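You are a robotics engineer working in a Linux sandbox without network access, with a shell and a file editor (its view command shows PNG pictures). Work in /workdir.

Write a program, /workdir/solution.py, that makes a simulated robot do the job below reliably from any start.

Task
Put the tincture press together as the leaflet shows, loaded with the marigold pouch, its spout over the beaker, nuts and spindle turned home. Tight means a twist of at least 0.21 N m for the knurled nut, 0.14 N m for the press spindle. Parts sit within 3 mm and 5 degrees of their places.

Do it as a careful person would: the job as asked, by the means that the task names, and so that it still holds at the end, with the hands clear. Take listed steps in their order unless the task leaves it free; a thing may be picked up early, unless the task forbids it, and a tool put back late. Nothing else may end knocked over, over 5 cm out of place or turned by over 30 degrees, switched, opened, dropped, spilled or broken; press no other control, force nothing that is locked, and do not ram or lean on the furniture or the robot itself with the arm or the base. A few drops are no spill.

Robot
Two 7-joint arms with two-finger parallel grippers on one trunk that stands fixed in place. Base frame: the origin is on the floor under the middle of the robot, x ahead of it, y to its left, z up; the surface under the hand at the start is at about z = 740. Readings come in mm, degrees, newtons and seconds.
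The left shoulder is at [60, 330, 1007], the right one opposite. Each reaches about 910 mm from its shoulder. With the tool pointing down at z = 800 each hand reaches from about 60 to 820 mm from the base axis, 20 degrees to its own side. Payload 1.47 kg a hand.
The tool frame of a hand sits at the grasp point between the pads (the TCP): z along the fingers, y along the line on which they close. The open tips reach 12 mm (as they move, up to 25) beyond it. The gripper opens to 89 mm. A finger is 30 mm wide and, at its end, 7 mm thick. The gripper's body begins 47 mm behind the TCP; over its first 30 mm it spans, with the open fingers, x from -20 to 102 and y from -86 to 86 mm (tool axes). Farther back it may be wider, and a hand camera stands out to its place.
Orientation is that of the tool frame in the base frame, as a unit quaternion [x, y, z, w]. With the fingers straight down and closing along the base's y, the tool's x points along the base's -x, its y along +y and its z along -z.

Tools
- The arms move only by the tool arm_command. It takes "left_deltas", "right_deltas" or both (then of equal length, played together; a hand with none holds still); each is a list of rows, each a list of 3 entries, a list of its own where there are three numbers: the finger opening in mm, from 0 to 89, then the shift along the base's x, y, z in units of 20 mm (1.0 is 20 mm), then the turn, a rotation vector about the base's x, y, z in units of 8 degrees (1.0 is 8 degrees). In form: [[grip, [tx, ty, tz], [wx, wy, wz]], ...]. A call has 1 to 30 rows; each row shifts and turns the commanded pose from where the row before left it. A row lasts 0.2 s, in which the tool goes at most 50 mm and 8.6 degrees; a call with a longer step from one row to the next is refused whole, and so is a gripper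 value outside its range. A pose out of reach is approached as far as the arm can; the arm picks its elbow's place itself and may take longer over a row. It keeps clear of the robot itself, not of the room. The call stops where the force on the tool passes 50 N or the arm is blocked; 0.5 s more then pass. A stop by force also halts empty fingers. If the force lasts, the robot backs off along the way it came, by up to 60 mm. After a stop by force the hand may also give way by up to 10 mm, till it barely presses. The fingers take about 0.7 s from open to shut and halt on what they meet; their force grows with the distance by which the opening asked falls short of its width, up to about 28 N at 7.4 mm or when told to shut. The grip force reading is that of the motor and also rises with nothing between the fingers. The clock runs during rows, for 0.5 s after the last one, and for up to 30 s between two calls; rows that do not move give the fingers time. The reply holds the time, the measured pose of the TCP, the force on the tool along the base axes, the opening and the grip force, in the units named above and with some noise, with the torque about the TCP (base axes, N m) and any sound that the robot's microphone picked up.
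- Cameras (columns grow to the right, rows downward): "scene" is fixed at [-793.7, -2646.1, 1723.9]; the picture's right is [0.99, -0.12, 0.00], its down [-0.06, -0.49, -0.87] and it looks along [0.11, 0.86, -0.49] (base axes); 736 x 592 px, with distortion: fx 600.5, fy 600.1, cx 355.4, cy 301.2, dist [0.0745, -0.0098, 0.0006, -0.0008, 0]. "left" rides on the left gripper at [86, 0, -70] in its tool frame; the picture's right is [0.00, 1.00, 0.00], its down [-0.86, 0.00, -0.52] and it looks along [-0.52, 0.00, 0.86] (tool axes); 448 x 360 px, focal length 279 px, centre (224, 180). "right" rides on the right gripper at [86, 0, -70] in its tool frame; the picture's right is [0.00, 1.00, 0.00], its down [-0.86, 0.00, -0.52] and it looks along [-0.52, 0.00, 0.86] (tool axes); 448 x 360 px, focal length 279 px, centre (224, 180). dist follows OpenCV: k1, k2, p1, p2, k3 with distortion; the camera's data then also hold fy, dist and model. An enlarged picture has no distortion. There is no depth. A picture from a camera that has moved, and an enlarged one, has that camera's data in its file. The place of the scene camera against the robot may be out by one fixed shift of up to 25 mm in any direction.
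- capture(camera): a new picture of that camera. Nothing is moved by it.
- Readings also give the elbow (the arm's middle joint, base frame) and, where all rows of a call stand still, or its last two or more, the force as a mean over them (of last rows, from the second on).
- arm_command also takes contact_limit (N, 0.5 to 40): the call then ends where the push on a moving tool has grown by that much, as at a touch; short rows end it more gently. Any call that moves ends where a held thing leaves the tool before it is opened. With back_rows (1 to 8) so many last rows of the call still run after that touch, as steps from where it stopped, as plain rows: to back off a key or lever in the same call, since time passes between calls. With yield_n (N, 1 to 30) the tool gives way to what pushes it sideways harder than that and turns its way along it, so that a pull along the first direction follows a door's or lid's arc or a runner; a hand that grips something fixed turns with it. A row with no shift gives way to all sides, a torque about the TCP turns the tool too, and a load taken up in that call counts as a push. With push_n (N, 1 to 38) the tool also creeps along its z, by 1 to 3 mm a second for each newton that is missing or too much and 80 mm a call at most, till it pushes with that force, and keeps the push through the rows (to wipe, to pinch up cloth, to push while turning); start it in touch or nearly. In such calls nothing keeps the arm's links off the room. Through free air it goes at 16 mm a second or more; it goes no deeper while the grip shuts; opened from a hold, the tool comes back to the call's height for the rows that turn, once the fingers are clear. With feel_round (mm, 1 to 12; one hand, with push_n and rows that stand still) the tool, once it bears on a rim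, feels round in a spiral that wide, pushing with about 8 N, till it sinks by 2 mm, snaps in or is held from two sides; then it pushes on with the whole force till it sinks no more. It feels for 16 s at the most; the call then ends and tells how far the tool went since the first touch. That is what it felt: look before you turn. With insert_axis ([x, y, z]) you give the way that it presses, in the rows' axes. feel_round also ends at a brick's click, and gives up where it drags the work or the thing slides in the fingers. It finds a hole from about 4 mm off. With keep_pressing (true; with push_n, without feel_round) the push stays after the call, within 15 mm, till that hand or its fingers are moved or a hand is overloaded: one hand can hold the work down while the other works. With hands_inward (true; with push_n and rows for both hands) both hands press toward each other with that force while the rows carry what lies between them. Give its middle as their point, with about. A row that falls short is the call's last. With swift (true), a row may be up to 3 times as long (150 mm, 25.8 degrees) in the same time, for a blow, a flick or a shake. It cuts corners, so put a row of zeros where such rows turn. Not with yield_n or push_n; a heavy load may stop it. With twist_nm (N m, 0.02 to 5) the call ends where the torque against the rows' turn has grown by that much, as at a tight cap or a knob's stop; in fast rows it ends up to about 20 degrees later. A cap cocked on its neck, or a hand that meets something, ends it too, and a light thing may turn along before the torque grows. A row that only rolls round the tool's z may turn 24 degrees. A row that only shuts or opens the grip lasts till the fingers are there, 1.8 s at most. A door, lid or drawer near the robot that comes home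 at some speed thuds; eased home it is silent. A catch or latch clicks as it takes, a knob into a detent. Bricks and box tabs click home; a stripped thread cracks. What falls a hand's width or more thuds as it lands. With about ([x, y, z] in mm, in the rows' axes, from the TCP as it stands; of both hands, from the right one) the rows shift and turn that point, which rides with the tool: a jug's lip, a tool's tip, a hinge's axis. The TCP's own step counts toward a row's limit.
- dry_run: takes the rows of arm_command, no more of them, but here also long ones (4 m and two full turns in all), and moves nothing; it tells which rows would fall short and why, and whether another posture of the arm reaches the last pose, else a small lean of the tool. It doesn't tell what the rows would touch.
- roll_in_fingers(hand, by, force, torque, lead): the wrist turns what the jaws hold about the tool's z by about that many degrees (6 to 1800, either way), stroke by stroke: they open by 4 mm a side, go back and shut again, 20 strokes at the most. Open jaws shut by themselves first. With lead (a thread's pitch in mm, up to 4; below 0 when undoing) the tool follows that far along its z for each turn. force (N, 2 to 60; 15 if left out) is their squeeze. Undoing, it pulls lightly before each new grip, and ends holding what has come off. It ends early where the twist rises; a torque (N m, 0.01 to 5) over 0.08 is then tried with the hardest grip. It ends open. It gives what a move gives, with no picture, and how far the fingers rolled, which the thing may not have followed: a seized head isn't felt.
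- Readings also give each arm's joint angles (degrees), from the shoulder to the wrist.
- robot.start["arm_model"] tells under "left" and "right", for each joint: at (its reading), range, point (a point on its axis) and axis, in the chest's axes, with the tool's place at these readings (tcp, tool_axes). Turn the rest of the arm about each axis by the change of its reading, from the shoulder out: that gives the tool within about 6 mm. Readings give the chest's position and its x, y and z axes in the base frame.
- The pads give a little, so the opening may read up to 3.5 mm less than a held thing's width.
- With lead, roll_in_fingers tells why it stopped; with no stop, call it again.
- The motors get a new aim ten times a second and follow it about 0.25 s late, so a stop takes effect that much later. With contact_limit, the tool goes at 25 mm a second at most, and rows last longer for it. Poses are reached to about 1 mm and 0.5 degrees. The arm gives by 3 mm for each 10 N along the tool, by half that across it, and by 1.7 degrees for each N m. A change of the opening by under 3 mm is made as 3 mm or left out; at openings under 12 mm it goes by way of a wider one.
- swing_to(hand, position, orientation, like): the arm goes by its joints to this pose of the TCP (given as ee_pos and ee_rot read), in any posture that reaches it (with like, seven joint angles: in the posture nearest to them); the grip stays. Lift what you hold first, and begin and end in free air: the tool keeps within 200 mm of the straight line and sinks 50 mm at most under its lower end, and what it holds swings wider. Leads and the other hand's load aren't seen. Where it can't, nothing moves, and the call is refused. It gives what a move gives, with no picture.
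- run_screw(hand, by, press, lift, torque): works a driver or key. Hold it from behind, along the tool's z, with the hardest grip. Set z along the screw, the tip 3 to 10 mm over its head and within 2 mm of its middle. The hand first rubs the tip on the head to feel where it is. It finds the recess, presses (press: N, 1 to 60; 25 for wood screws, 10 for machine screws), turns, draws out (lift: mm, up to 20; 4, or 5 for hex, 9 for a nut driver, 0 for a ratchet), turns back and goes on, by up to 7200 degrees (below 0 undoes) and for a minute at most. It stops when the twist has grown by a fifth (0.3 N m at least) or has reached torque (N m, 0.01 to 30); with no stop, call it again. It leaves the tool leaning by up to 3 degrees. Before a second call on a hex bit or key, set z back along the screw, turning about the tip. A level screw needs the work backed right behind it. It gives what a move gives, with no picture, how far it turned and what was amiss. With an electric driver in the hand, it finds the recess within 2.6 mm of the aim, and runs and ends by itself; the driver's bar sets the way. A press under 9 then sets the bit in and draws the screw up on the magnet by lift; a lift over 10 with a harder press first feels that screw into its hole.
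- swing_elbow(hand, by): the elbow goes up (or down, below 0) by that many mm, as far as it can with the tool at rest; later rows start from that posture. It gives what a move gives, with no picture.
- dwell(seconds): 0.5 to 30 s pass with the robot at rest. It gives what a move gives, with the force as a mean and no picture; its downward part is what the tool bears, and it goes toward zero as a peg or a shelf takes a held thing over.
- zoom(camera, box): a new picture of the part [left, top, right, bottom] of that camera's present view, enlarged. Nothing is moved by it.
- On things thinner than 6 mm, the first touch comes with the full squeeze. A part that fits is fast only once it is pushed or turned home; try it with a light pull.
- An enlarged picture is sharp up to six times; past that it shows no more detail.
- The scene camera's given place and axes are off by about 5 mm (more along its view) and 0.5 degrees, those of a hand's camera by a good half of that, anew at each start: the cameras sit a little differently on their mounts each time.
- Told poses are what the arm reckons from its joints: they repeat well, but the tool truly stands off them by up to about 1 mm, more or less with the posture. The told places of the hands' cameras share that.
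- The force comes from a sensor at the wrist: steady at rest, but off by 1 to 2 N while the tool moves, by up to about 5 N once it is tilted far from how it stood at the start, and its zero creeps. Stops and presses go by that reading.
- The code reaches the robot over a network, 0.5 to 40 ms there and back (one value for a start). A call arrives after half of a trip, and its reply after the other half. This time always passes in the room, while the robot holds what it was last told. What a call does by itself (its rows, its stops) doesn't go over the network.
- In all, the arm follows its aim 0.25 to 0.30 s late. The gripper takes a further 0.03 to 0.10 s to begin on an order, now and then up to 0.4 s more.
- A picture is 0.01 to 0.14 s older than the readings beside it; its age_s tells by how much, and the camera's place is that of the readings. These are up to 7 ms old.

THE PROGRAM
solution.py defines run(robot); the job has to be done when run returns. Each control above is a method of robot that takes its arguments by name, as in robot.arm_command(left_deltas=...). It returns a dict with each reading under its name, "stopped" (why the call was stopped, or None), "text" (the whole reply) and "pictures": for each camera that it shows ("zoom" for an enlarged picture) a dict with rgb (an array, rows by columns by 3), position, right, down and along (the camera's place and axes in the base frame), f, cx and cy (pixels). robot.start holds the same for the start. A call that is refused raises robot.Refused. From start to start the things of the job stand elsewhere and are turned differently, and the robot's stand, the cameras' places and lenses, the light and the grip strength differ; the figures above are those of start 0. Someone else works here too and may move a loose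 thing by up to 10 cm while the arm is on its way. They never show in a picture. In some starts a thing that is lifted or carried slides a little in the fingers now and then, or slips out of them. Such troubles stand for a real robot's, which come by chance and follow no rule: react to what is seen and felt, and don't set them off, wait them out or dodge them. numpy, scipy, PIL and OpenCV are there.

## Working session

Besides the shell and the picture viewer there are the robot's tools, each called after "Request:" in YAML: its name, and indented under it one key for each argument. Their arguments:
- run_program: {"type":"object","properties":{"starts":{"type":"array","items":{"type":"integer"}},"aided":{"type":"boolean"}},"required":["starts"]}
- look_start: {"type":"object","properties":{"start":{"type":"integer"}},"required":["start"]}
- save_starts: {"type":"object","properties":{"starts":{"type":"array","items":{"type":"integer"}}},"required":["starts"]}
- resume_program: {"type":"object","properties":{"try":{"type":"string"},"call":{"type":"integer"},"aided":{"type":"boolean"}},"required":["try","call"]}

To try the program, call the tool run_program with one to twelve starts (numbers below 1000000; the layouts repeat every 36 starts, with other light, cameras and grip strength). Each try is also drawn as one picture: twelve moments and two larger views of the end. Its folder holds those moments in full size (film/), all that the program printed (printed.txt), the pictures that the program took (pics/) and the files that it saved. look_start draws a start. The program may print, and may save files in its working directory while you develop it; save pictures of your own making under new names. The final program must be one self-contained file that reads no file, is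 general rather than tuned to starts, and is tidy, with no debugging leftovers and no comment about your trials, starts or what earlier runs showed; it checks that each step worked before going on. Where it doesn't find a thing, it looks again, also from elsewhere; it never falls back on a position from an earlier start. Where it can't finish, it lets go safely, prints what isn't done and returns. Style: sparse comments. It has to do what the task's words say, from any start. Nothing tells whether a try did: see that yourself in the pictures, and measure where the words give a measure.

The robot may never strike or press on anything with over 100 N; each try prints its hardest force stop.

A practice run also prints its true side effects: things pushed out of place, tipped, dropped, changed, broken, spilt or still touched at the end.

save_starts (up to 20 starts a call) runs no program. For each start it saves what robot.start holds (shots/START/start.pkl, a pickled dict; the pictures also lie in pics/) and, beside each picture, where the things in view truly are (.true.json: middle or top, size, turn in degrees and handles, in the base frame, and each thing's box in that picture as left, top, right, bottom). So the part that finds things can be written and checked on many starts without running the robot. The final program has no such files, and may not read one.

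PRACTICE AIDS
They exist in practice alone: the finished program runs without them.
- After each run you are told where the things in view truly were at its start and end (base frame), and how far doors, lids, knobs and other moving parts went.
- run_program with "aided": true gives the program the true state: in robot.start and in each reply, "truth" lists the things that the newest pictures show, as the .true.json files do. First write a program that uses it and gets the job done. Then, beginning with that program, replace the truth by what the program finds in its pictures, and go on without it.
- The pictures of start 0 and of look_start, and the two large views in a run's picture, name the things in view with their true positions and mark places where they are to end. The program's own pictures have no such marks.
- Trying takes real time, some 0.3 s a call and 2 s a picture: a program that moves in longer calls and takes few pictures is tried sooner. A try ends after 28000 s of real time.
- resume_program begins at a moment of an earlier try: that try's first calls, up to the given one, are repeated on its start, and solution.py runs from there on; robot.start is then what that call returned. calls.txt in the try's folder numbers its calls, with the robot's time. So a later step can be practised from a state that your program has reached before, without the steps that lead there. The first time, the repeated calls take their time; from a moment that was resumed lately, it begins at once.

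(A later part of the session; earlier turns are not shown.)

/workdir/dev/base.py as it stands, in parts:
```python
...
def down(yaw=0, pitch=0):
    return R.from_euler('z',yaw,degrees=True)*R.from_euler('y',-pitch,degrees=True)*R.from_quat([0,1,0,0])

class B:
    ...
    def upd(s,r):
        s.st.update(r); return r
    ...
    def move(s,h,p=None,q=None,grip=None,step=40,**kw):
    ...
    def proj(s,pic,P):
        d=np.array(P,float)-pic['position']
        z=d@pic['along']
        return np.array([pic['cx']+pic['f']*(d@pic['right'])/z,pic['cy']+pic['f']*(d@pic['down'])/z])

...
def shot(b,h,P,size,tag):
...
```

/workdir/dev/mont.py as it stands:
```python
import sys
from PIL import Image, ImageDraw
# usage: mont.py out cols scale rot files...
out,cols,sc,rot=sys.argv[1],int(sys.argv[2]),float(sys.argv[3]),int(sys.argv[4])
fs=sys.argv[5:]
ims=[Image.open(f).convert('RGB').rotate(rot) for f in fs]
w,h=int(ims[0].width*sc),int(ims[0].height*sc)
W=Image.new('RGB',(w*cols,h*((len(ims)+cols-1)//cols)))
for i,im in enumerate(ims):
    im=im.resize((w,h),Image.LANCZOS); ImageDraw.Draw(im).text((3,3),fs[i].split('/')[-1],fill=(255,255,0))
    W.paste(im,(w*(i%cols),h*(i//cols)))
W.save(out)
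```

Request:
run_program:
  starts: [0]

```text
start 0: the program ran to its end; ended at 65 s after 62 calls; force stops 0; side effects: none; picture: runs/009_start0/film.png
truly, at the start (base frame, mm): small beaker middle [364.0, -181.0, 759.0], turned 38.0 degrees; juice pan middle [467.0, 150.0, 750.0], turned 100.0 degrees; drain plate middle [678.0, -17.0, 746.0], turned -45.0 degrees; press basket middle [716.0, 262.0, 771.0], turned 30.0 degrees; marigold pouch middle [698.0, 383.0, 761.0], turned 99.0 degrees; pressing plate middle [621.0, 145.0, 752.0], turned -169.0 degrees; spacer tube middle [588.0, -255.0, 804.0], turned -90.0 degrees; spacer tube middle [588.0, -310.0, 804.0], turned -90.0 degrees; crossbar middle [448.0, -281.0, 752.0], turned -161.0 degrees; handwheel middle [456.0, -390.0, 750.0], turned 27.0 degrees; knurled nut middle [368.0, -119.0, 748.0], turned 78.0 degrees; knurled nut middle [713.0, -344.0, 748.0], turned -61.0 degrees; press spindle middle [588.0, -380.0, 802.0], turned -90.0 degrees; press base middle [526.0, -80.0, 846.0], turned -90.0 degrees
truly, at the end (base frame, mm): small beaker middle [364.0, -181.0, 759.0], turned 38.0 degrees; juice pan middle [467.0, 150.0, 750.0], turned 100.0 degrees; drain plate middle [678.0, -17.0, 746.0], turned -45.0 degrees; press basket middle [716.0, 262.0, 771.0], turned 30.0 degrees; marigold pouch middle [698.0, 383.0, 761.0], turned 99.0 degrees; pressing plate middle [621.0, 145.0, 752.0], turned -169.0 degrees; spacer tube middle [588.0, -255.0, 804.0], turned -90.0 degrees; spacer tube middle [588.0, -310.0, 804.0], turned -90.0 degrees; crossbar middle [448.0, -281.0, 752.0], turned -161.0 degrees; handwheel middle [456.0, -390.0, 750.0], turned 27.0 degrees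; knurled nut middle [368.0, -119.0, 748.0], turned 78.0 degrees; knurled nut middle [713.0, -344.0, 748.0], turned -61.0 degrees; press spindle middle [588.0, -380.0, 802.0], turned -90.0 degrees; press base middle [526.0, -80.0, 846.0], turned -90.0 degrees
pan_o [358.5 149.8 868.1] [20.8, -26.4, 15.2, 167.1, -23.8, 19.5, -123.0]
pp_o [479.5 145.8 825.5] [-71.8, -54.5, 92.8, 153.5, -49.5, -32.9, -81.6]
basket_o [573.7 261.3 844.4] [-105.9, -55.4, 97.2, 141.2, -53.8, -48.3, -94.3]
pouch_o [554.9 383.2 834.3] [-128.1, -59.3, 100.4, 142.7, -52.1, -65.8, -108.8]
pan_t [430.2 151.  905.6] [-74.0, -70.6, 69.7, 138.7, -97.9, -63.4, 139.0]
pp_t [583.8 145.6 948.1] [-105.4, -66.7, 80.3, 99.5, -99.3, -67.7, 149.4]
basket_t [679.9 261.  916.6] [-133.4, -67.5, 91.3, 81.9, -93.7, -67.1, 141.1]
pouch_t [660.5 383.3 906.6] [-143.6, -64.3, 94.1, 91.6, -89.4, -68.0, 120.7]
drain_t [644.6  80.3 998.3] [-127.5, -75.0, 69.2, 54.3, -87.9, -84.5, 175.3]
base_t [ 625.9   61.3 1000.8] [-122.7, -75.7, 67.9, 58.4, -88.8, -85.1, 175.8]
spindle_o [ 440.2 -380.   862.6] [-54.2, -27.9, 55.5, 163.3, 140.0, 24.7, 53.8]
tubes_o [ 439.9 -280.1  863.1] [-46.0, -32.6, 70.4, 159.0, 157.7, 14.0, 58.1]
wheel_o [ 363.5 -391.5  843.2] [35.3, -25.3, -32.4, 163.2, 118.1, -16.1, 58.8]
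bar_o [ 364.3 -279.9  852.8] [48.0, -15.2, -18.8, 155.1, 134.1, -23.6, 69.1]
nut_o [ 285.2 -184.6  827.6] [18.2, -32.3, 40.8, 172.5, 156.9, 0.2, 57.1]
stopped stopped in row 1 (right hand): the arm was blocked (arm near the robot's body); the commanded pose is now the measured one
beaker_o [ 285.3 -184.4  827.6] [18.5, -32.2, 40.4, 172.5, 156.7, 0.2, 57.2]
base_o [344.7 -79.8 872.6] [-34.0, -36.9, 97.3, 138.5, 163.8, -19.5, 85.3]
rod_o [ 457.9 -150.4  974.5] [-33.6, -33.4, 76.0, 140.1, 140.4, -12.3, 87.9]
wheel_t [ 419.1 -389.9  876. ] [-8.5, -24.9, 6.1, 169.7, 42.4, 5.5, -43.5]
bar_t [ 410.3 -281.3  917.6] [-13.7, -41.7, 33.0, 169.6, 36.6, 20.0, -13.6]
spindle_t [ 551.1 -378.5  955.9] [-28.9, -11.3, 23.9, 142.4, 23.2, 18.5, -24.3]
tube_t [ 550.3 -310.3  955.3] [-29.4, -13.1, 33.3, 143.9, 15.8, 16.3, -8.8]
nut_t [ 331.  -118.6  873.6] [-4.5, -47.8, 67.8, 166.9, 44.2, 24.1, 22.0]
beaker_t [ 327.  -181.4  884.9] [49.3, -45.2, -17.5, 174.6, -56.7, 34.9, 77.8]
```

```bash
cd /workdir && ls runs/009_start0 | tr '\n' ' '; F=($(ls runs/009_start0/pics/*zoom.png)); python3 dev/mont.py /tmp/m.png 4 1.0 180 ${F[@]:0:12};  python3 dev/mont.py /tmp/m2.png 4 1.0 180 ${F[@]:12:12}
```

```text
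bar_o.pkl bar_t.pkl base_o.pkl base_t.pkl basket_o.pkl basket_t.pkl beaker_o.pkl beaker_t.pkl calls.txt drain_t.pkl film film.png nut_o.pkl nut_t.pkl pan_o.pkl pan_t.pkl pics pouch_o.pkl pouch_t.pkl pp_o.pkl pp_t.pkl printed.txt rod_o.pkl solution.py spindle_o.pkl spindle_t.pkl tube_t.pkl tubes_o.pkl wheel_o.pkl wheel_t.pkl 
```

View /tmp/m.png

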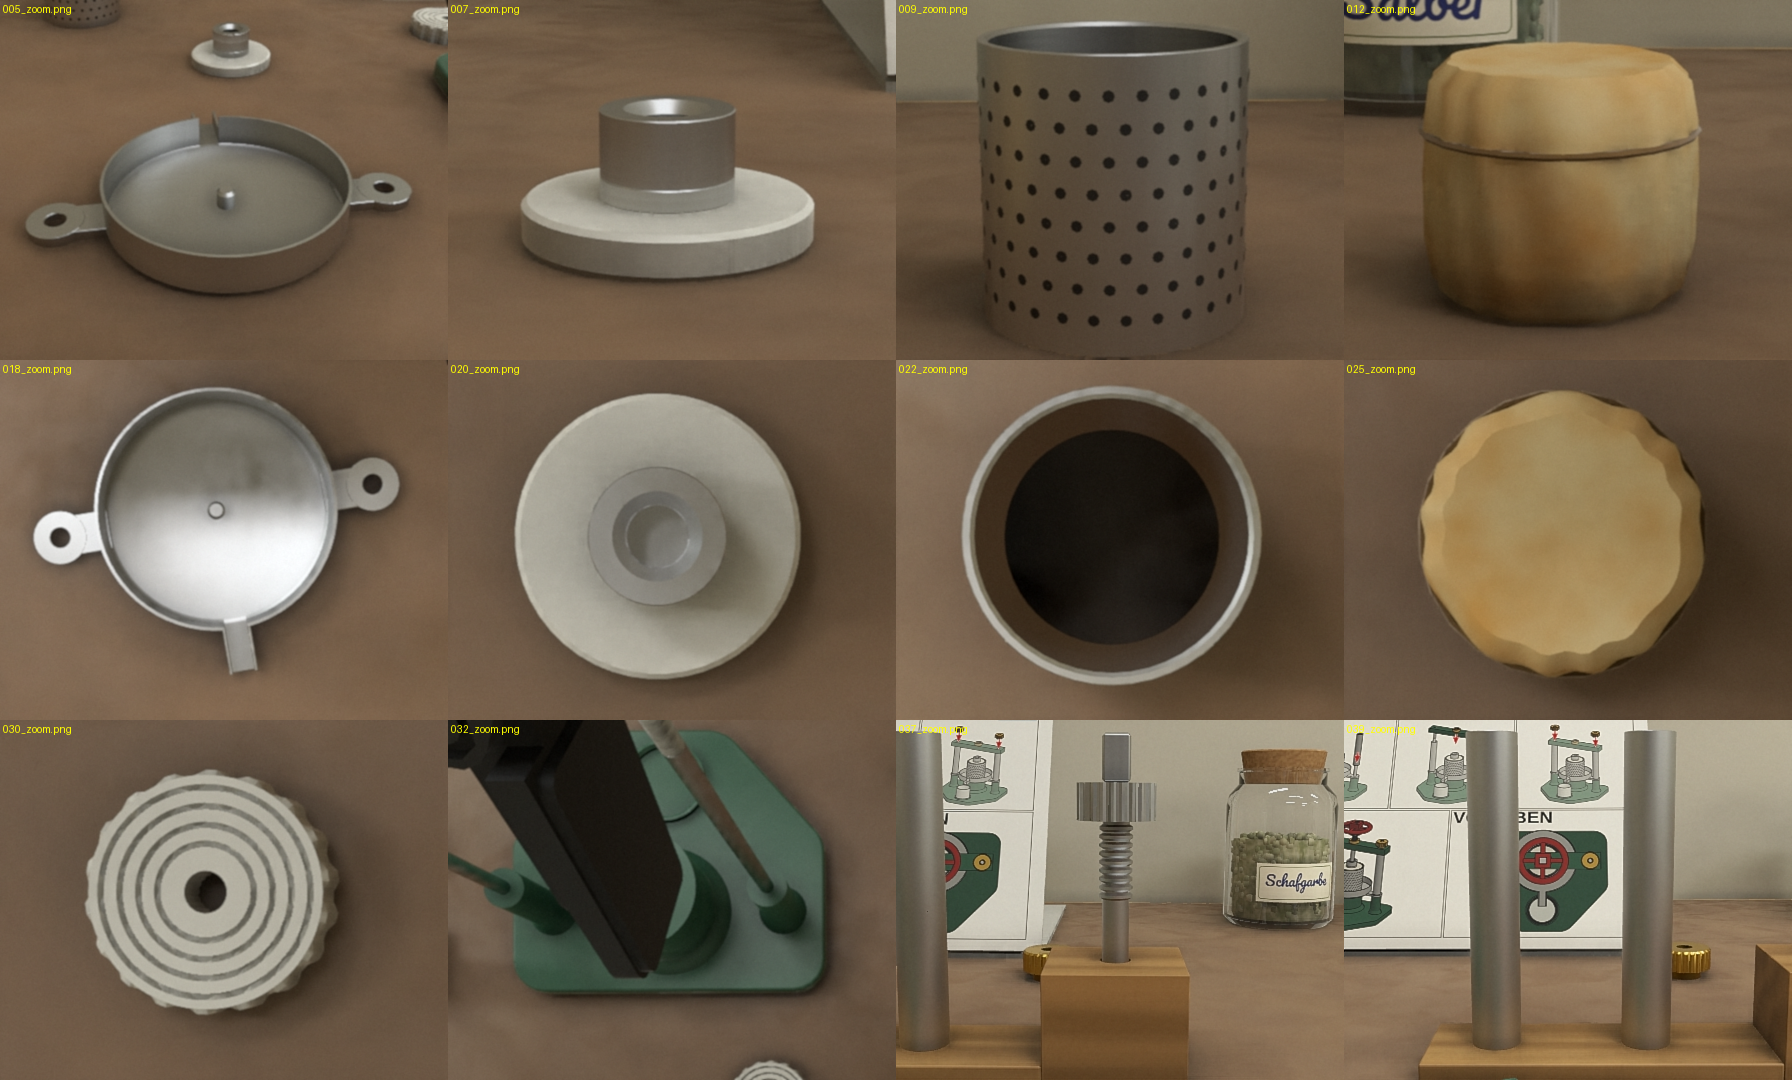

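View /tmp/m2.png

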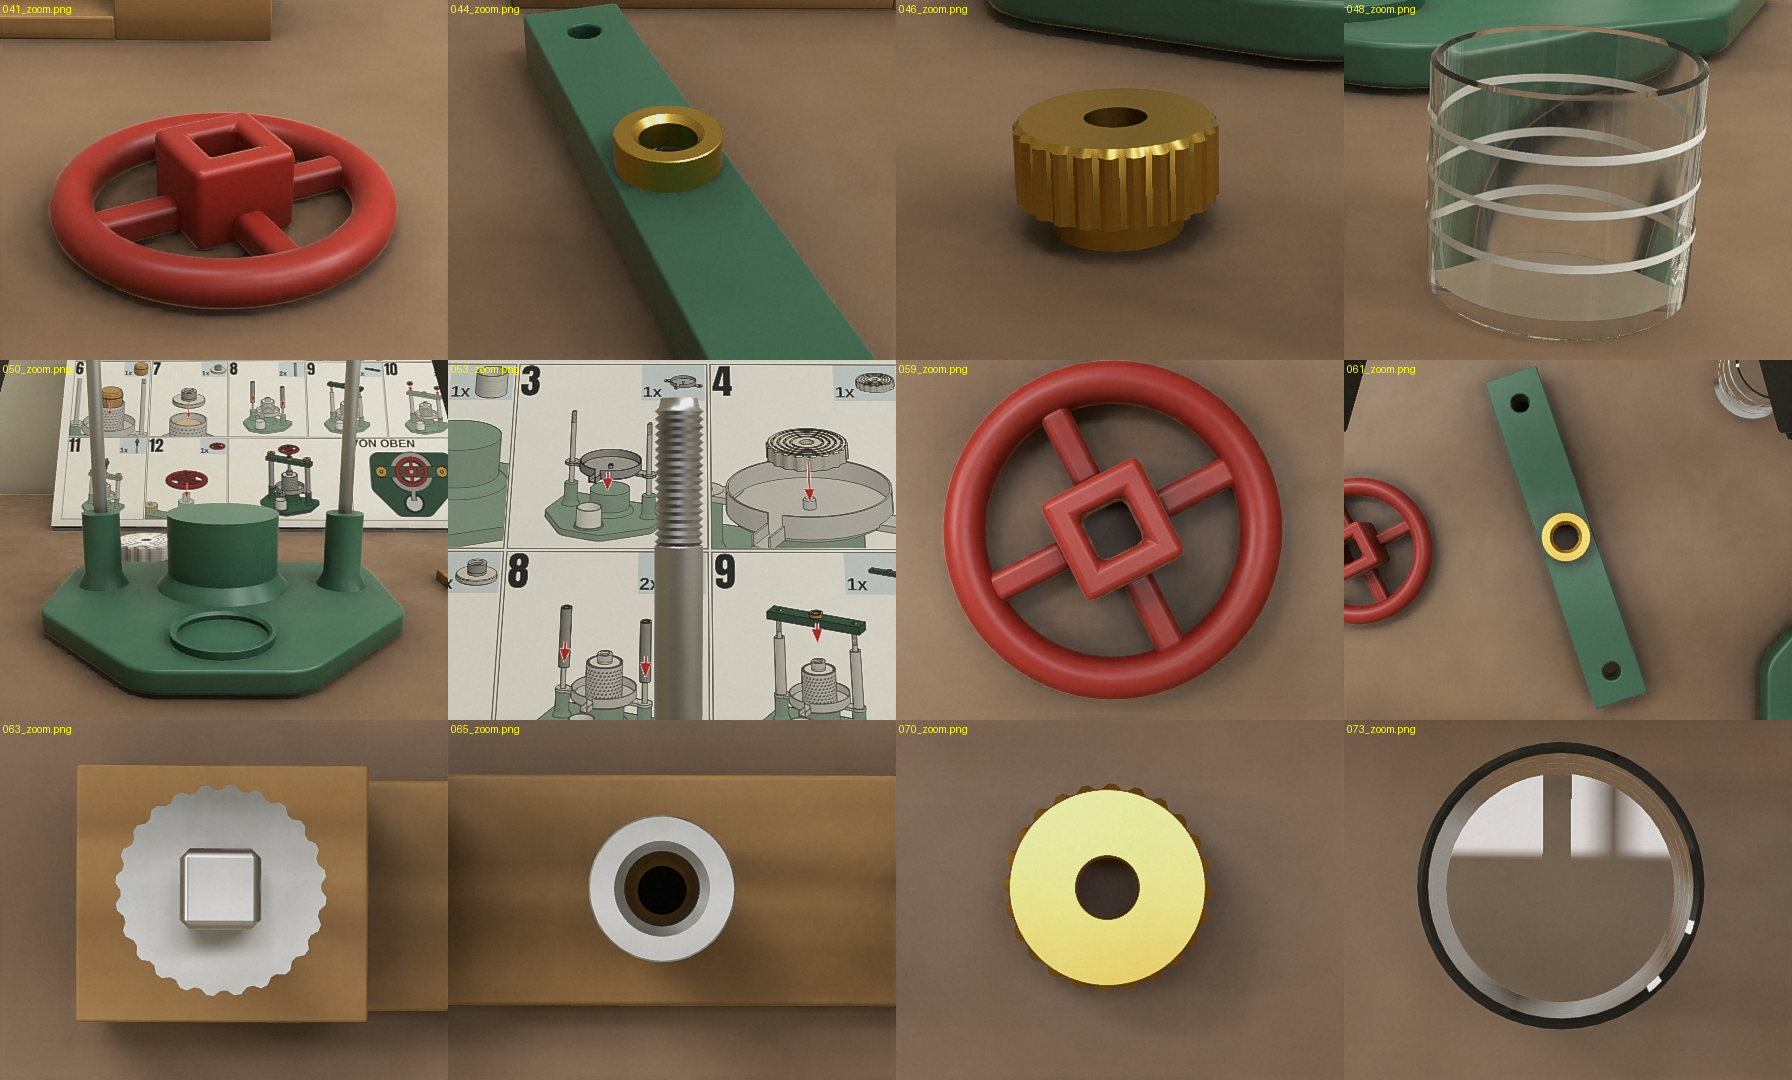

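```bash
cd /workdir && cat > dev/rect.py <<'EOF'
import pickle,numpy as np,cv2
def load(f): return pickle.load(open(f,'rb'))
def proj(pic,P):
    d=P-pic['position']; z=d@pic['along']
    return np.stack([pic['cx']+pic['f']*(d@pic['right'])/z,pic['cy']+pic['f']*(d@pic['down'])/z],-1)
def rect(pic,O,U,V,ur,vr,ppm,grid=10,label=''):
    O,U,V=map(lambda a:np.array(a,float),(O,U,V))
    us=np.arange(ur[0],ur[1],1/ppm); vs=np.arange(vr[1],vr[0],-1/ppm)
    P=O+us[None,:,None]*U+vs[:,None,None]*V
    uv=(proj(pic,P)-0.5).astype(np.float32)
    im=cv2.remap(pic['rgb'],uv[...,0],uv[...,1],cv2.INTER_CUBIC)
    ov=im.copy()
    for u in np.arange(np.ceil(ur[0]/grid)*grid,ur[1],grid):
        x=int(round((u-ur[0])*ppm)); cv2.line(ov,(x,0),(x,im.shape[0]),(0,255,255),1); cv2.putText(im,f'{u:g}',(x+1,10),0,0.35,(255,255,0),1)
    for v in np.arange(np.ceil(vr[0]/grid)*grid,vr[1],grid):
        y=int(round((vr[1]-v)*ppm)); cv2.line(ov,(0,y),(im.shape[1],y),(0,255,255),1); cv2.putText(im,f'{v:g}',(1,y-1),0,0.35,(255,255,0),1)
    im=cv2.addWeighted(im,0.75,ov,0.25,0)
    cv2.putText(im,label,(30,im.shape[0]-5),0,0.5,(255,255,255),1)
    return im
def tile(ims,out,W=1800):
    rows=[[]];w=0
    for im in ims:
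        if w+im.shape[1]>W: rows.append([]); w=0
        rows[-1].append(im); w+=im.shape[1]+4
    H=sum(max(i.shape[0] for i in r)+4 for r in rows)
    C=np.zeros((H,W,3),np.uint8); y=0
    for r in rows:
        x=0
        for im in r: C[y:y+im.shape[0],x:x+im.shape[1]]=im; x+=im.shape[1]+4
        y+=max(i.shape[0] for i in r)+4
    cv2.imwrite(out,C[...,::-1])
EOF
python3 - <<'EOF'
import sys; sys.path.insert(0,'dev')
from rect import *
D='runs/009_start0/'
def radial(n,c,z,rmax):
    pic=load(D+n+'.pkl'); g=pic['rgb'].astype(np.float32)
    th=np.linspace(0,2*np.pi,180,endpoint=False); rs=np.arange(0.5,rmax,0.05)
    def prof(c):
        P=np.stack([c[0]+rs[None]*np.cos(th)[:,None],c[1]+rs[None]*np.sin(th)[:,None],np.full((180,len(rs)),z)],-1)
        uv=(proj(pic,P)-.5).astype(np.float32)
        v=cv2.remap(g,uv[...,0],uv[...,1],cv2.INTER_LINEAR,borderMode=cv2.BORDER_REPLICATE)
        return np.linalg.norm(v[:,2:]-v[:,:-2],axis=2).mean(0)
    from scipy.optimize import minimize
    best=max(((prof(np.array(c)+[a,b])**2).sum(),a,b) for a in np.arange(-5,5,.5) for b in np.arange(-5,5,.5))
    r=minimize(lambda x:-(prof(x)**2).sum(),np.array(c)+best[1:],method='Nelder-Mead',options=dict(initial_simplex=np.array(c)+best[1:]+np.array([[0,0],[.3,0],[0,.3]])))
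    p=prof(r.x); from scipy.signal import find_peaks
    k,_=find_peaks(p,prominence=p.max()*.06)
    print(n,z,r.x.round(2),'cam h',(pic['position'][2]-z).round(),[(round(float(rs[i+1]),2),round(float(p[i]),1)) for i in k])
radial('pan_t',(467,150),760,58)
radial('pp_t',(621,145),748,30); radial('pp_t',(621,145),764,16)
radial('basket_t',(716,262),802,32)
radial('drain_t',(678,-17),752,30)
radial('tube_t',(588,-310),860,12)
radial('nut_t',(368,-119),756,17)
radial('beaker_t',(364,-181),778,24)
radial('bar_t',(448,-281),764,14)
radial('wheel_t',(456,-390),745,42)
radial('spindle_t',(588,-380),844,17)
ims=[]
def ax(a): a=np.radians(a); return [np.cos(a),np.sin(a),0],[-np.sin(a),np.cos(a),0]
ims.append(rect(load(D+'pan_t.pkl'),[467,150,747],*ax(100),(-90,90),(-80,70),5,label='pan z747'))
ims.append(rect(load(D+'bar_t.pkl'),[448,-281,756],*ax(19),(-95,95),(-20,20),4.6,label='bar z756'))
ims.append(rect(load(D+'wheel_t.pkl'),[456,-390,760],*ax(27),(-20,20),(-20,20),10,5,label='wheel z760'))
ims.append(rect(load(D+'spindle_t.pkl'),[588,-380,860],*ax(0),(-25,25),(-25,25),8,5,label='spindle z860'))
Y=[0,-1,0];Z=[0,0,1]
ims.append(rect(load(D+'spindle_o.pkl'),[588,-380,740],Y,Z,(-35,35),(0,125),5,label='spindle'))
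ims.append(rect(load(D+'rod_o.pkl'),[550,-150,740],Y,Z,(-15,15),(170,220),10,5,label='rod'))
ims.append(rect(load(D+'pp_o.pkl'),[621,145,740],Y,Z,(-30,30),(-8,30),6,5,label='pp'))
tile(ims,'/tmp/m.png')
ims=[]
ims.append(rect(load(D+'base_o.pkl'),[550,-80,740],Y,Z,(-105,105),(0,80),4,label='base'))
ims.append(rect(load(D+'base_o.pkl'),[550,-80,756],Y,[1,0,0],(-105,105),(-115,65),4,label='base z756'))
ims.append(rect(load(D+'pan_o.pkl'),[467,150,740],ax(-80)[0],Z,(-90,90),(-10,30),5,5,label='pan'))
ims.append(rect(load(D+'nut_o.pkl'),[368,-119,740],ax(-60)[0],Z,(-18,18),(-5,22),10,5,label='nut'))
ims.append(rect(load(D+'beaker_o.pkl'),[364,-181,740],ax(-60)[0],Z,(-25,25),(-8,48),7,5,label='beaker'))
ims.append(rect(load(D+'wheel_o.pkl'),[456,-390,740],Y,Z,(-45,45),(-20,35),5,5,label='wheel'))
ims.append(rect(load(D+'pouch_o.pkl'),[698,383,740],Y,Z,(-30,30),(-8,50),5,5,label='pouch'))
ims.append(rect(load(D+'tubes_o.pkl'),[588,-280,740],Y,Z,(-60,80),(-8,30),5,5,label='rack'))
tile(ims,'/tmp/m2.png')
EOF
```

```text
pan_t 760 [454.39 147.12] cam h 251.0 [(2.85, 15.6), (3.9, 11.4), (48.45, 4.4), (51.0, 10.2), (52.65, 13.1)]
pp_t 748 [621.04 142.9 ] cam h 305.0 [(5.6, 8.0), (8.3, 8.8), (12.5, 8.6), (25.15, 8.7), (26.15, 34.3)]
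pp_t 764 [621.07 142.96] cam h 289.0 [(1.2, 1.8), (5.3, 8.5), (5.65, 5.3), (7.85, 9.6), (11.85, 9.0), (12.1, 8.3)]
basket_t 802 [715.84 260.92] cam h 219.0 [(21.0, 5.8), (26.9, 27.5), (27.9, 17.1), (29.4, 22.2)]
drain_t 752 [676.98 -19.43] cam h 351.0 [(4.45, 41.3), (9.65, 21.2), (11.0, 22.1), (13.7, 21.8), (15.0, 22.0), (17.7, 22.7), (19.05, 21.1), (21.75, 23.0), (23.05, 20.9), (25.05, 22.1)]
tube_t 860 [ 587.04 -310.39] cam h 200.0 [(2.8, 15.2), (4.6, 79.1), (5.8, 89.5), (8.75, 81.2)]
nut_t 756 [ 366.85 -120.35] cam h 221.0 [(4.3, 144.5), (12.95, 133.4)]
beaker_t 778 [ 362.39 -181.5 ] cam h 211.0 [(16.3, 27.2), (19.2, 71.5), (20.05, 12.9), (20.75, 52.9)]
bar_t 764 [ 446.92 -281.47] cam h 258.0 [(6.35, 14.5), (7.95, 32.7), (11.85, 33.1)]
wheel_t 745 [ 454.1 -391. ] cam h 235.0 [(5.5, 8.8), (6.5, 9.7), (12.8, 8.0), (28.7, 7.5), (35.1, 3.5), (37.05, 3.6), (38.45, 20.0)]
spindle_t 844 [ 586.77 -380.45] cam h 216.0 [(4.45, 19.8), (4.75, 25.5), (5.4, 27.8), (6.65, 15.2), (13.3, 18.3), (13.95, 17.1)]
```

View /tmp/m.png

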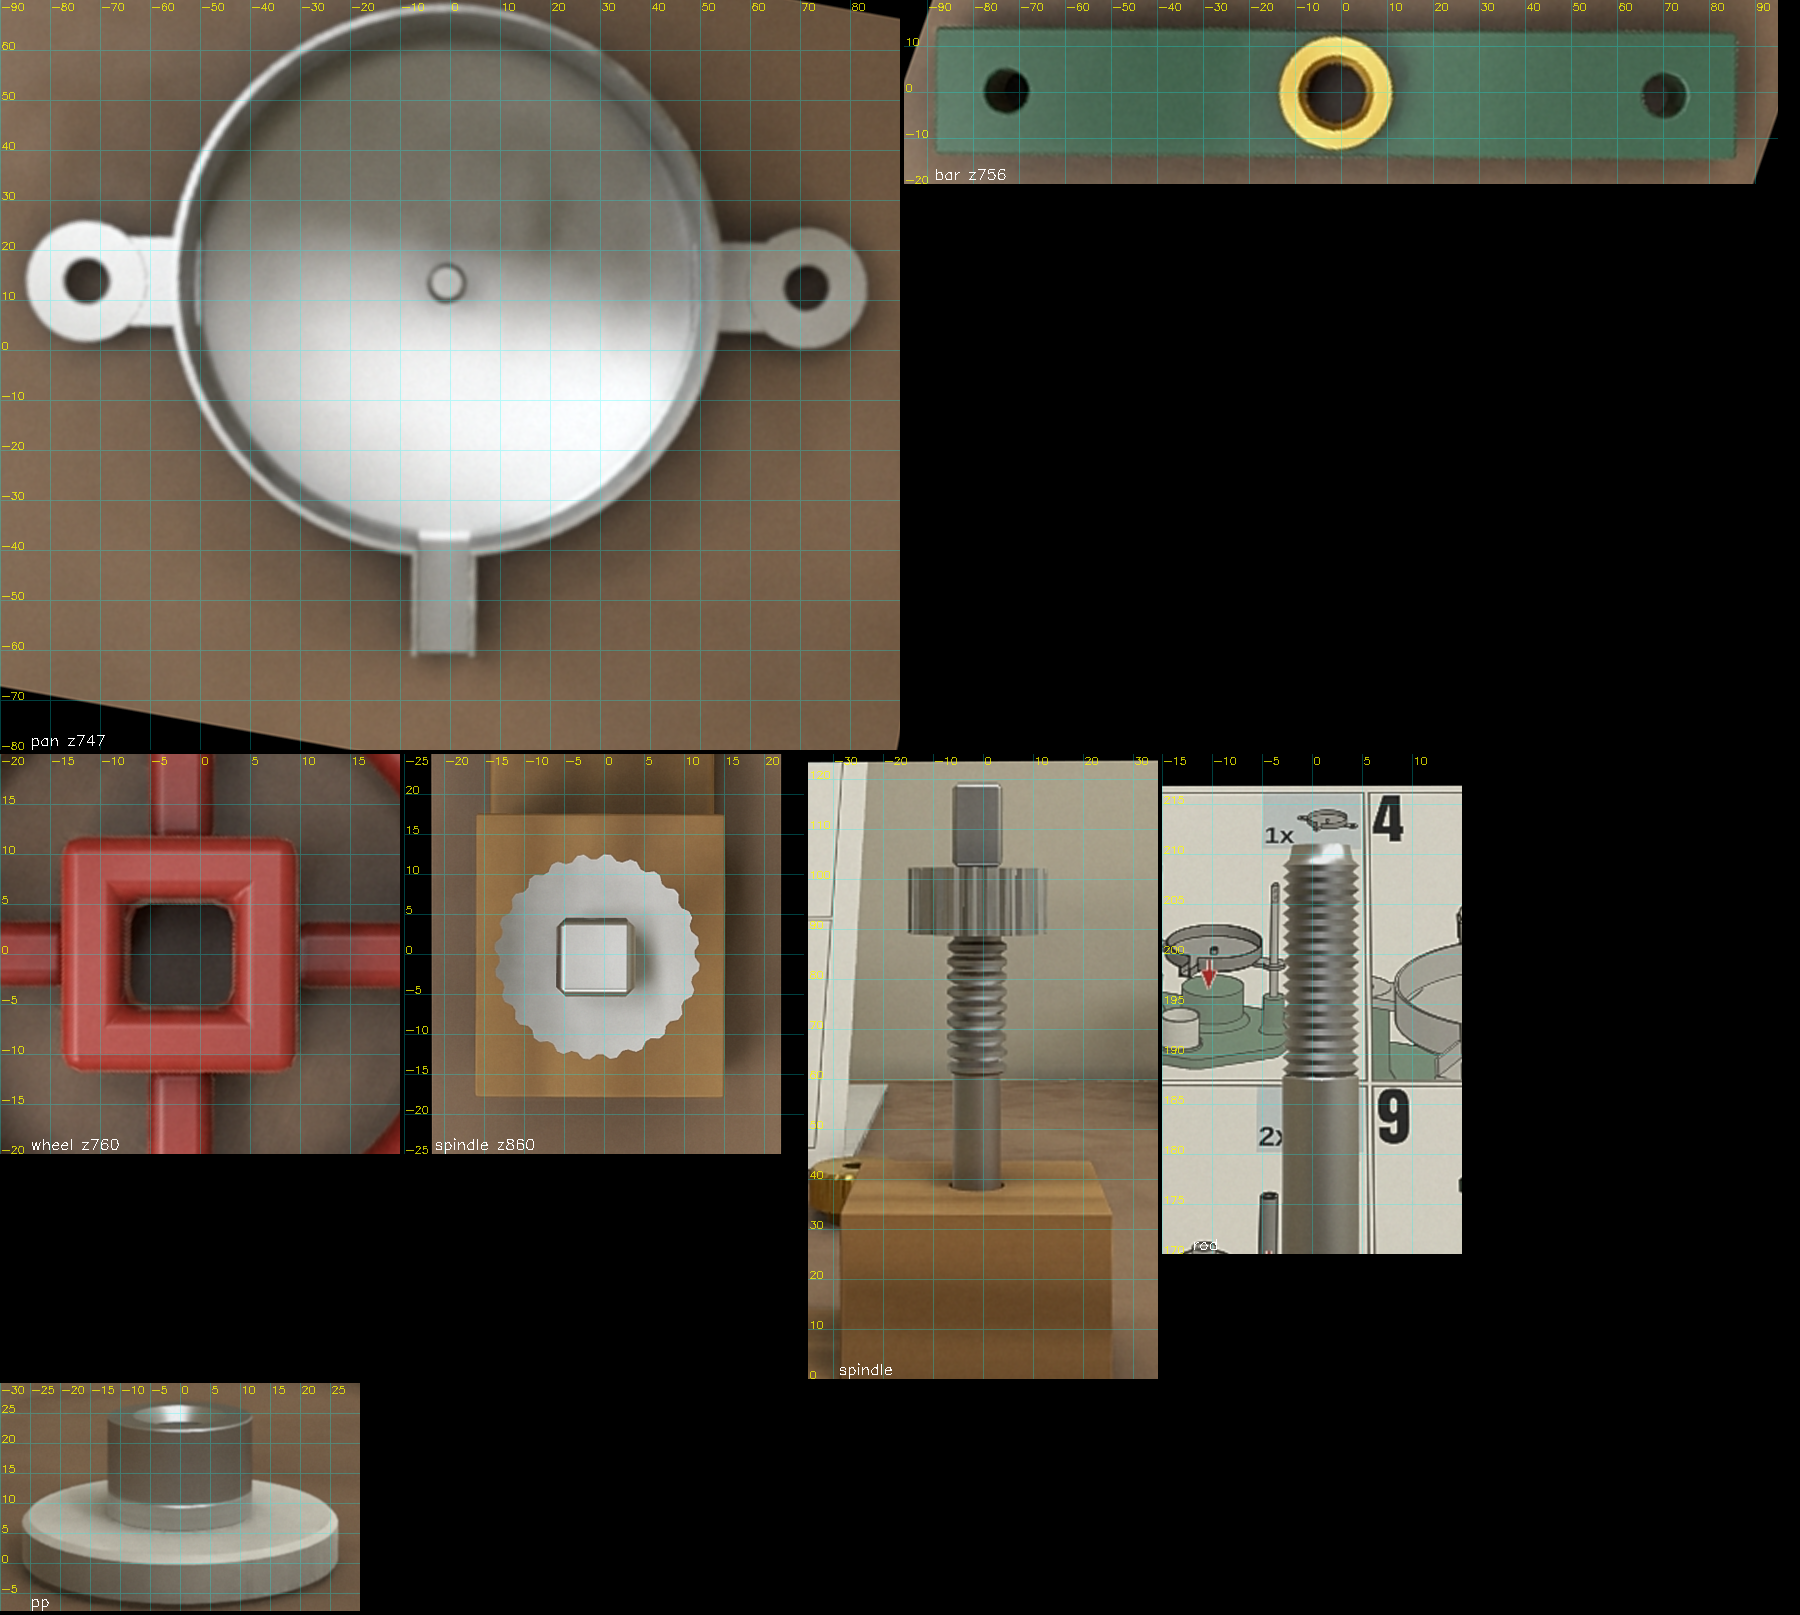

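View /tmp/m2.png

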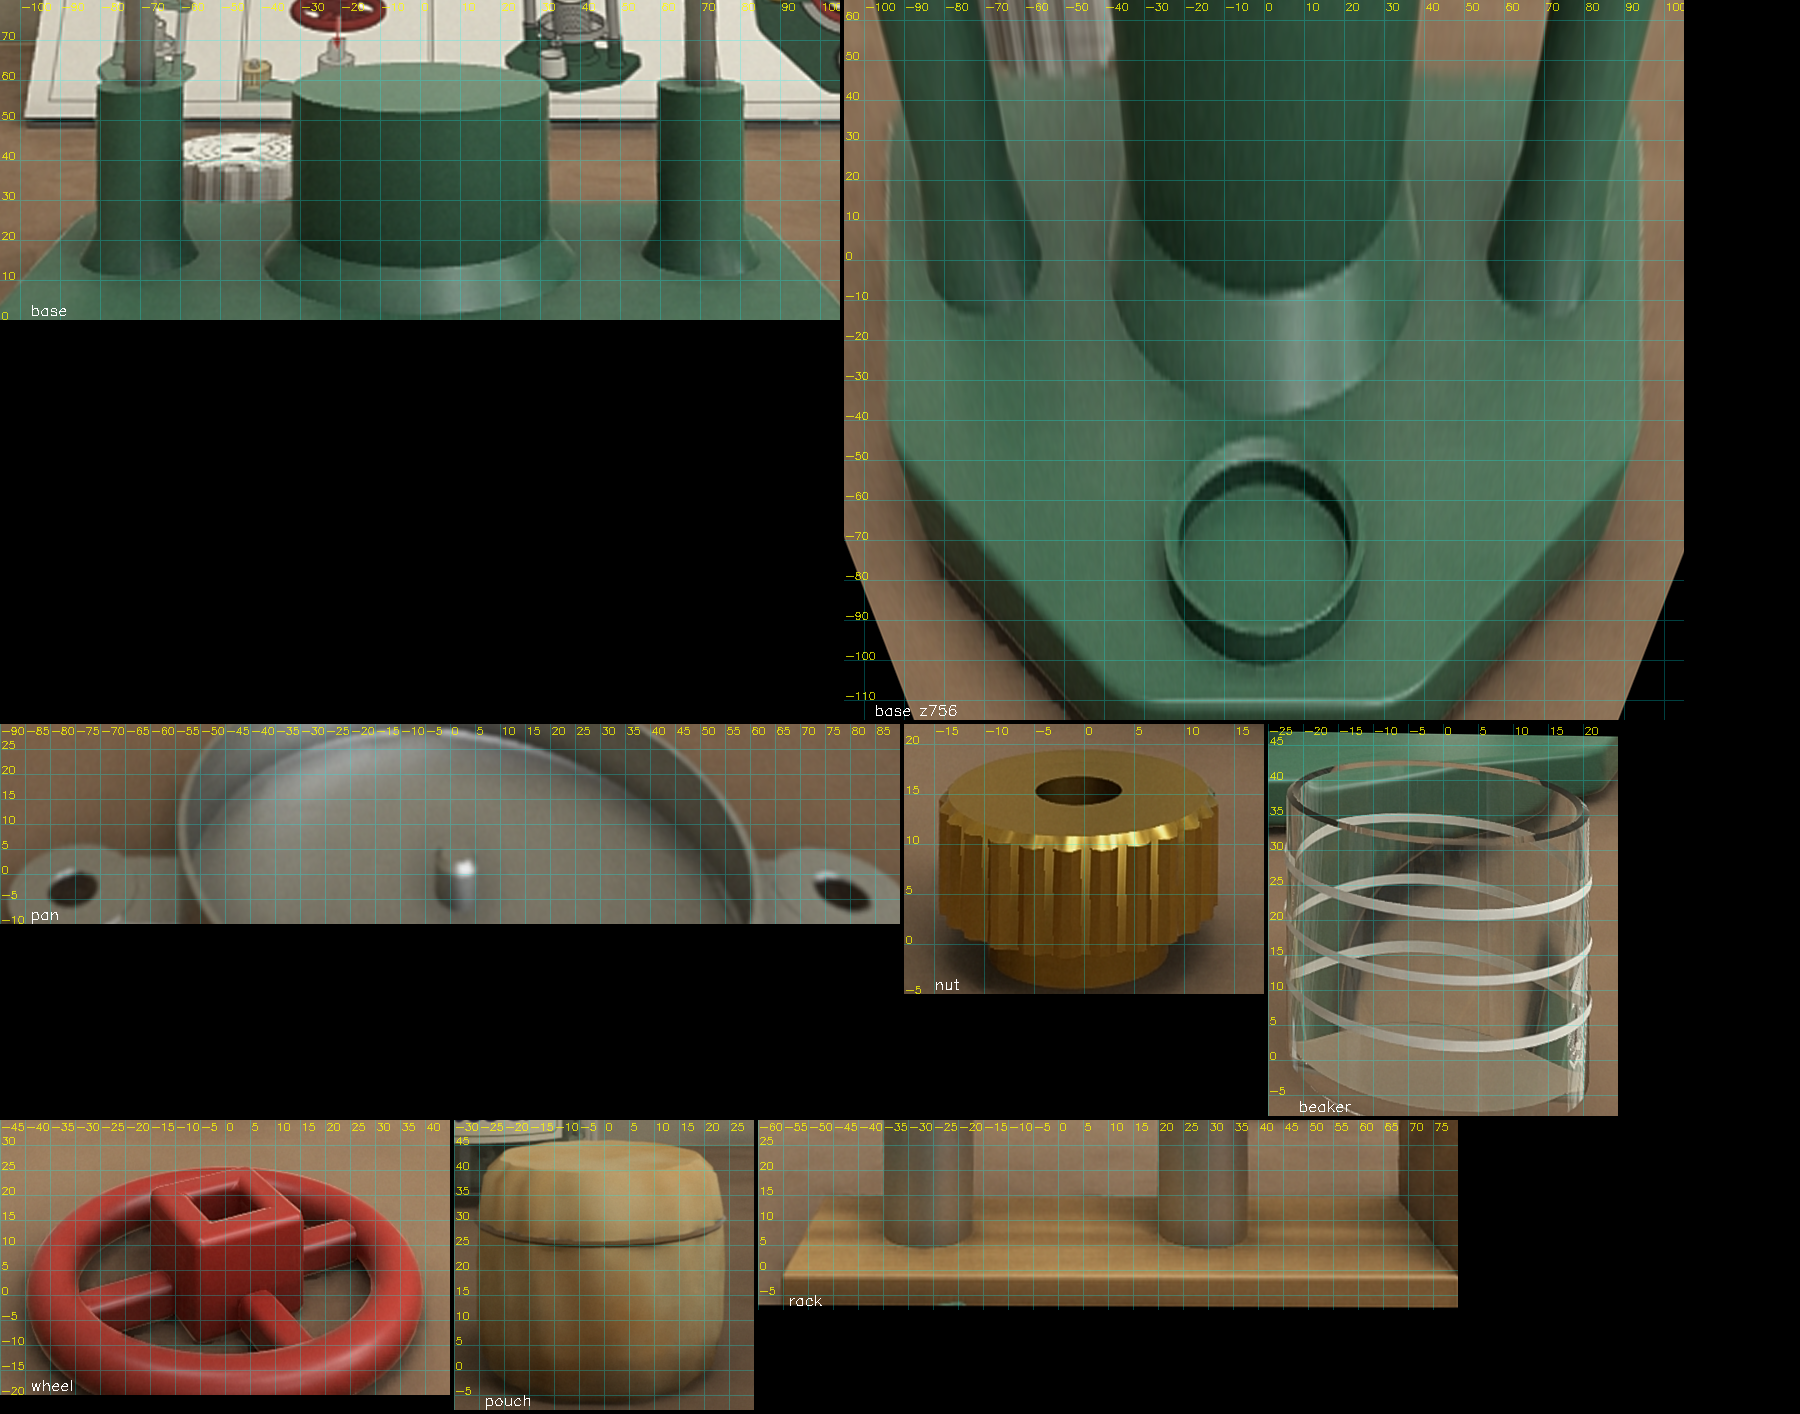

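```bash
cd /workdir && cat > dev/kin.py <<'EOF'
import numpy as np
from scipy.spatial.transform import Rotation as R
class Arm:
    def __init__(s,start,h):
        m=start['arm_model'][h]; s.at=np.array(m['at']); s.rng=np.array(m['range'])
        s.pt=np.array(m['point'])+start['chest position']; s.ax=np.array(m['axis']); s.ax/=np.linalg.norm(s.ax,axis=1)[:,None]
        s.tcp=np.array(m['tcp'])+start['chest position']; s.Rt=R.from_matrix(np.array(m['tool_axes']).T).as_matrix()
    def fk(s,q):
        M=np.eye(3); t=np.zeros(3); P=[];A=[]
        Rs=R.from_rotvec(s.ax*np.radians(np.array(q)-s.at)[:,None]).as_matrix()
        for i in range(7):
            P.append(M@s.pt[i]+t); A.append(M@s.ax[i])
            t=M@(s.pt[i]-Rs[i]@s.pt[i])+t; M=M@Rs[i]
        return M@s.tcp+t,M@s.Rt,np.array(P),np.array(A)
    def ik(s,p,Q,q0,it=100):
        q=np.array(q0,float)
        for k in range(it):
            t,M,P,A=s.fk(q)
            e=np.r_[p-t,200*R.from_matrix(Q@M.T).as_rotvec()]
            J=np.vstack([np.cross(A,t-P).T,200*A.T])
            Ji=J.T@np.linalg.inv(J@J.T+25*np.eye(6))
            z=np.zeros(7); z[2]=-np.radians(q[2])*.3*(k<it-20)
            dq=Ji@e+(np.eye(7)-Ji@J)@z
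            dq*=min(1,.3/np.abs(dq).max())
            q=np.clip(q+np.degrees(dq),s.rng[:,0],s.rng[:,1])
        return q,np.linalg.norm(e)
EOF
python3 - <<'EOF'
import sys; sys.path.insert(0,'dev')
from kin import *; import pickle
np.set_printoptions(suppress=True,precision=1,linewidth=150)
d=pickle.load(open('shots/0/start.pkl','rb'))
for h in ('left','right'):
    a=Arm(d,h)
    for q in ([0]*7,[0,0,0,90,0,0,0],[0,0,0,90,0,90,0],[30,-30,0,90,0,90,30]):
        t,M,P,A=a.fk(q); print(h,q,t,M.T.ravel().round(2)); print('  P',P[2:].ravel()); print('  A',A.ravel())
EOF
cat dev/base.py dev/kin.py > solution.py; cat >> solution.py <<'EOF'
def run(robot):
    b=B(robot)
    A={h:Arm(robot.start,h) for h in('left','right')}
    def sw(h,p,q):
        j,e=A[h].ik(np.array(p,float),q.as_matrix(),[0,0,0,110,0,70,0])
        r=b.upd(robot.swing_to(hand=h,position=list(map(float,p)),orientation=list(map(float,q.as_quat())),like=list(map(float,j))))
        print(h,j.round(1),round(e,2),r[h+'_joint angles'],r[h+'_ee_pos'],r['clock'],r['stopped'])
    sw('left',[450,330,1000],down(180,0))
    sw('right',[450,-200,1130],down(90,0))
    b.move('right',[450,-180,1110],down(90,59))
    P=[450,330,1060]
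    shot(b,'right',P,280,'side'); shot(b,'right',[350,330,1130],600,'arm')
    b.move('left',None,down(90,0))
    for g in (89,56,28,3):
        b.move('left',grip=g); b.move('left',grip=g)
        shot(b,'right',P,280,f'front{g}')
    b.move('left',None,down(180,0),grip=89)
    # controller behaviour from a natural posture
    sw('right',[450,-400,1000],down(180,0))
    for p,q in (([600,200,1000],down(170,-10)),([700,20,1020],down(155,-25)),([720,300,850],down(180,-20)),([400,330,850],down(180,-20)),([400,330,850],down(240,-20)),([400,330,850],down(120,-20)),([400,330,850],down(180,0)),([650,330,1000],down(180,-20)),([650,330,1000],down(240,-20)),([650,330,1000],down(120,-20)),([650,330,1000],down(180,-20))):
        r=b.move('left',p,q)
        j,e=A['left'].ik(np.array(p,float),q.as_matrix(),[0,0,0,110,0,70,0])
        print(p,r['left_ee_pos'],r['left_joint angles'],j.round(1),r['clock'],(A['left'].fk(r['left_joint angles'])[0]-r['left_ee_pos']).round(1))
EOF
```

```text
left [0, 0, 0, 0, 0, 0, 0] [ -41.2  330.  1889.5] [-1. -0.  0.  0. -1.  0.  0.  0.  1.]
  P [  59.9  329.9 1300.1  112.3  330.  1300.1   34.9  330.  1642.7   34.9  330.  1642.7  -41.1  330.  1739.7]
  A [ 0.  0. -1.  0.  1.  0. -0. -0. -1.  0.  1. -0. -0. -0. -1. -0.  1. -0. -0. -0. -1.]
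left [0, 0, 0, 90, 0, 0, 0] [ 701.7  330.  1453.7] [ 0. -0.  1.  0. -1. -0.  1.  0. -0.]
  P [  59.9  329.9 1300.1  112.3  330.  1300.1  454.9  330.  1377.6  454.9  330.  1377.6  551.9  330.  1453.6]
  A [ 0.  0. -1.  0.  1.  0. -0. -0. -1.  0.  1. -0. -1. -0.  0. -0.  1.  0. -1. -0.  0.]
left [0, 0, 0, 90, 0, 90, 0] [ 531.   330.  1130.8] [ 1.  0. -0.  0. -1. -0. -0.  0. -1.]
  P [  59.9  329.9 1300.1  112.3  330.  1300.1  454.9  330.  1377.6  454.9  330.  1377.6  530.9  330.  1280.6]
  A [ 0.  0. -1.  0.  1.  0. -0. -0. -1.  0.  1. -0. -1. -0.  0. -0.  1.  0.  0. -0.  1.]
left [30, -30, 0, 90, 0, 90, 30] [ 359.7  157.  1349.8] [ 0.9  0.1  0.4 -0.1 -1.   0.2  0.4 -0.2 -0.9]
  P [ -67.   403.2 1260.9  -27.6  380.5 1287.1  195.8  251.6 1525.5  195.8  251.6 1525.5  294.8  194.4 1479.5]
  A [ 0.   0.  -1.   0.5  0.9  0.   0.4 -0.2 -0.9  0.5  0.9 -0.  -0.8  0.4 -0.5  0.5  0.9  0.  -0.4  0.2  0.9]
right [0, 0, 0, 0, 0, 0, 0] [ -41.  -330.  1889.3] [-1. -0.  0.  0. -1.  0.  0.  0.  1.]
  P [  59.9 -330.  1300.1  112.4 -330.  1300.    35.  -330.  1642.6   35.  -330.  1642.6  -41.  -330.  1739.5]
  A [ 0.  0.  1. -0.  1.  0.  0. -0.  1. -0.  1. -0.  0. -0.  1. -0.  1. -0.  0.  0.  1.]
right [0, 0, 0, 90, 0, 0, 0] [ 701.7 -329.9 1453.5] [ 0. -0.  1.  0. -1. -0.  1.  0. -0.]
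  P [  59.9 -330.  1300.1  112.4 -330.  1300.   454.9 -329.9 1377.5  454.9 -329.9 1377.5  551.9 -330.  1453.5]
  A [ 0.  0.  1. -0.  1.  0.  0. -0.  1. -0.  1. -0.  1.  0. -0. -0.  1. -0.  1.  0. -0.]
right [0, 0, 0, 90, 0, 90, 0] [ 530.9 -330.  1130.7] [ 1.  0. -0.  0. -1.  0. -0. -0. -1.]
  P [  59.9 -330.  1300.1  112.4 -330.  1300.   454.9 -329.9 1377.5  454.9 -329.9 1377.5  530.9 -330.  1280.5]
  A [ 0.  0.  1. -0.  1.  0.  0. -0.  1. -0.  1. -0.  1.  0. -0. -0.  1. -0. -0. -0. -1.]
right [30, -30, 0, 90, 0, 90, 30] [ 359.6 -156.9 1349.7] [ 0.9 -0.1  0.4  0.1 -1.  -0.2  0.4  0.2 -0.9]
  P [ -67.  -403.3 1260.9  -27.5 -380.5 1287.1  195.8 -251.5 1525.4  195.8 -251.5 1525.4  294.8 -194.4 1479.4]
  A [ 0.   0.   1.  -0.5  0.9  0.  -0.4 -0.3  0.9 -0.5  0.9 -0.   0.8  0.4  0.5 -0.5  0.9 -0.   0.4  0.2 -0.9]
```

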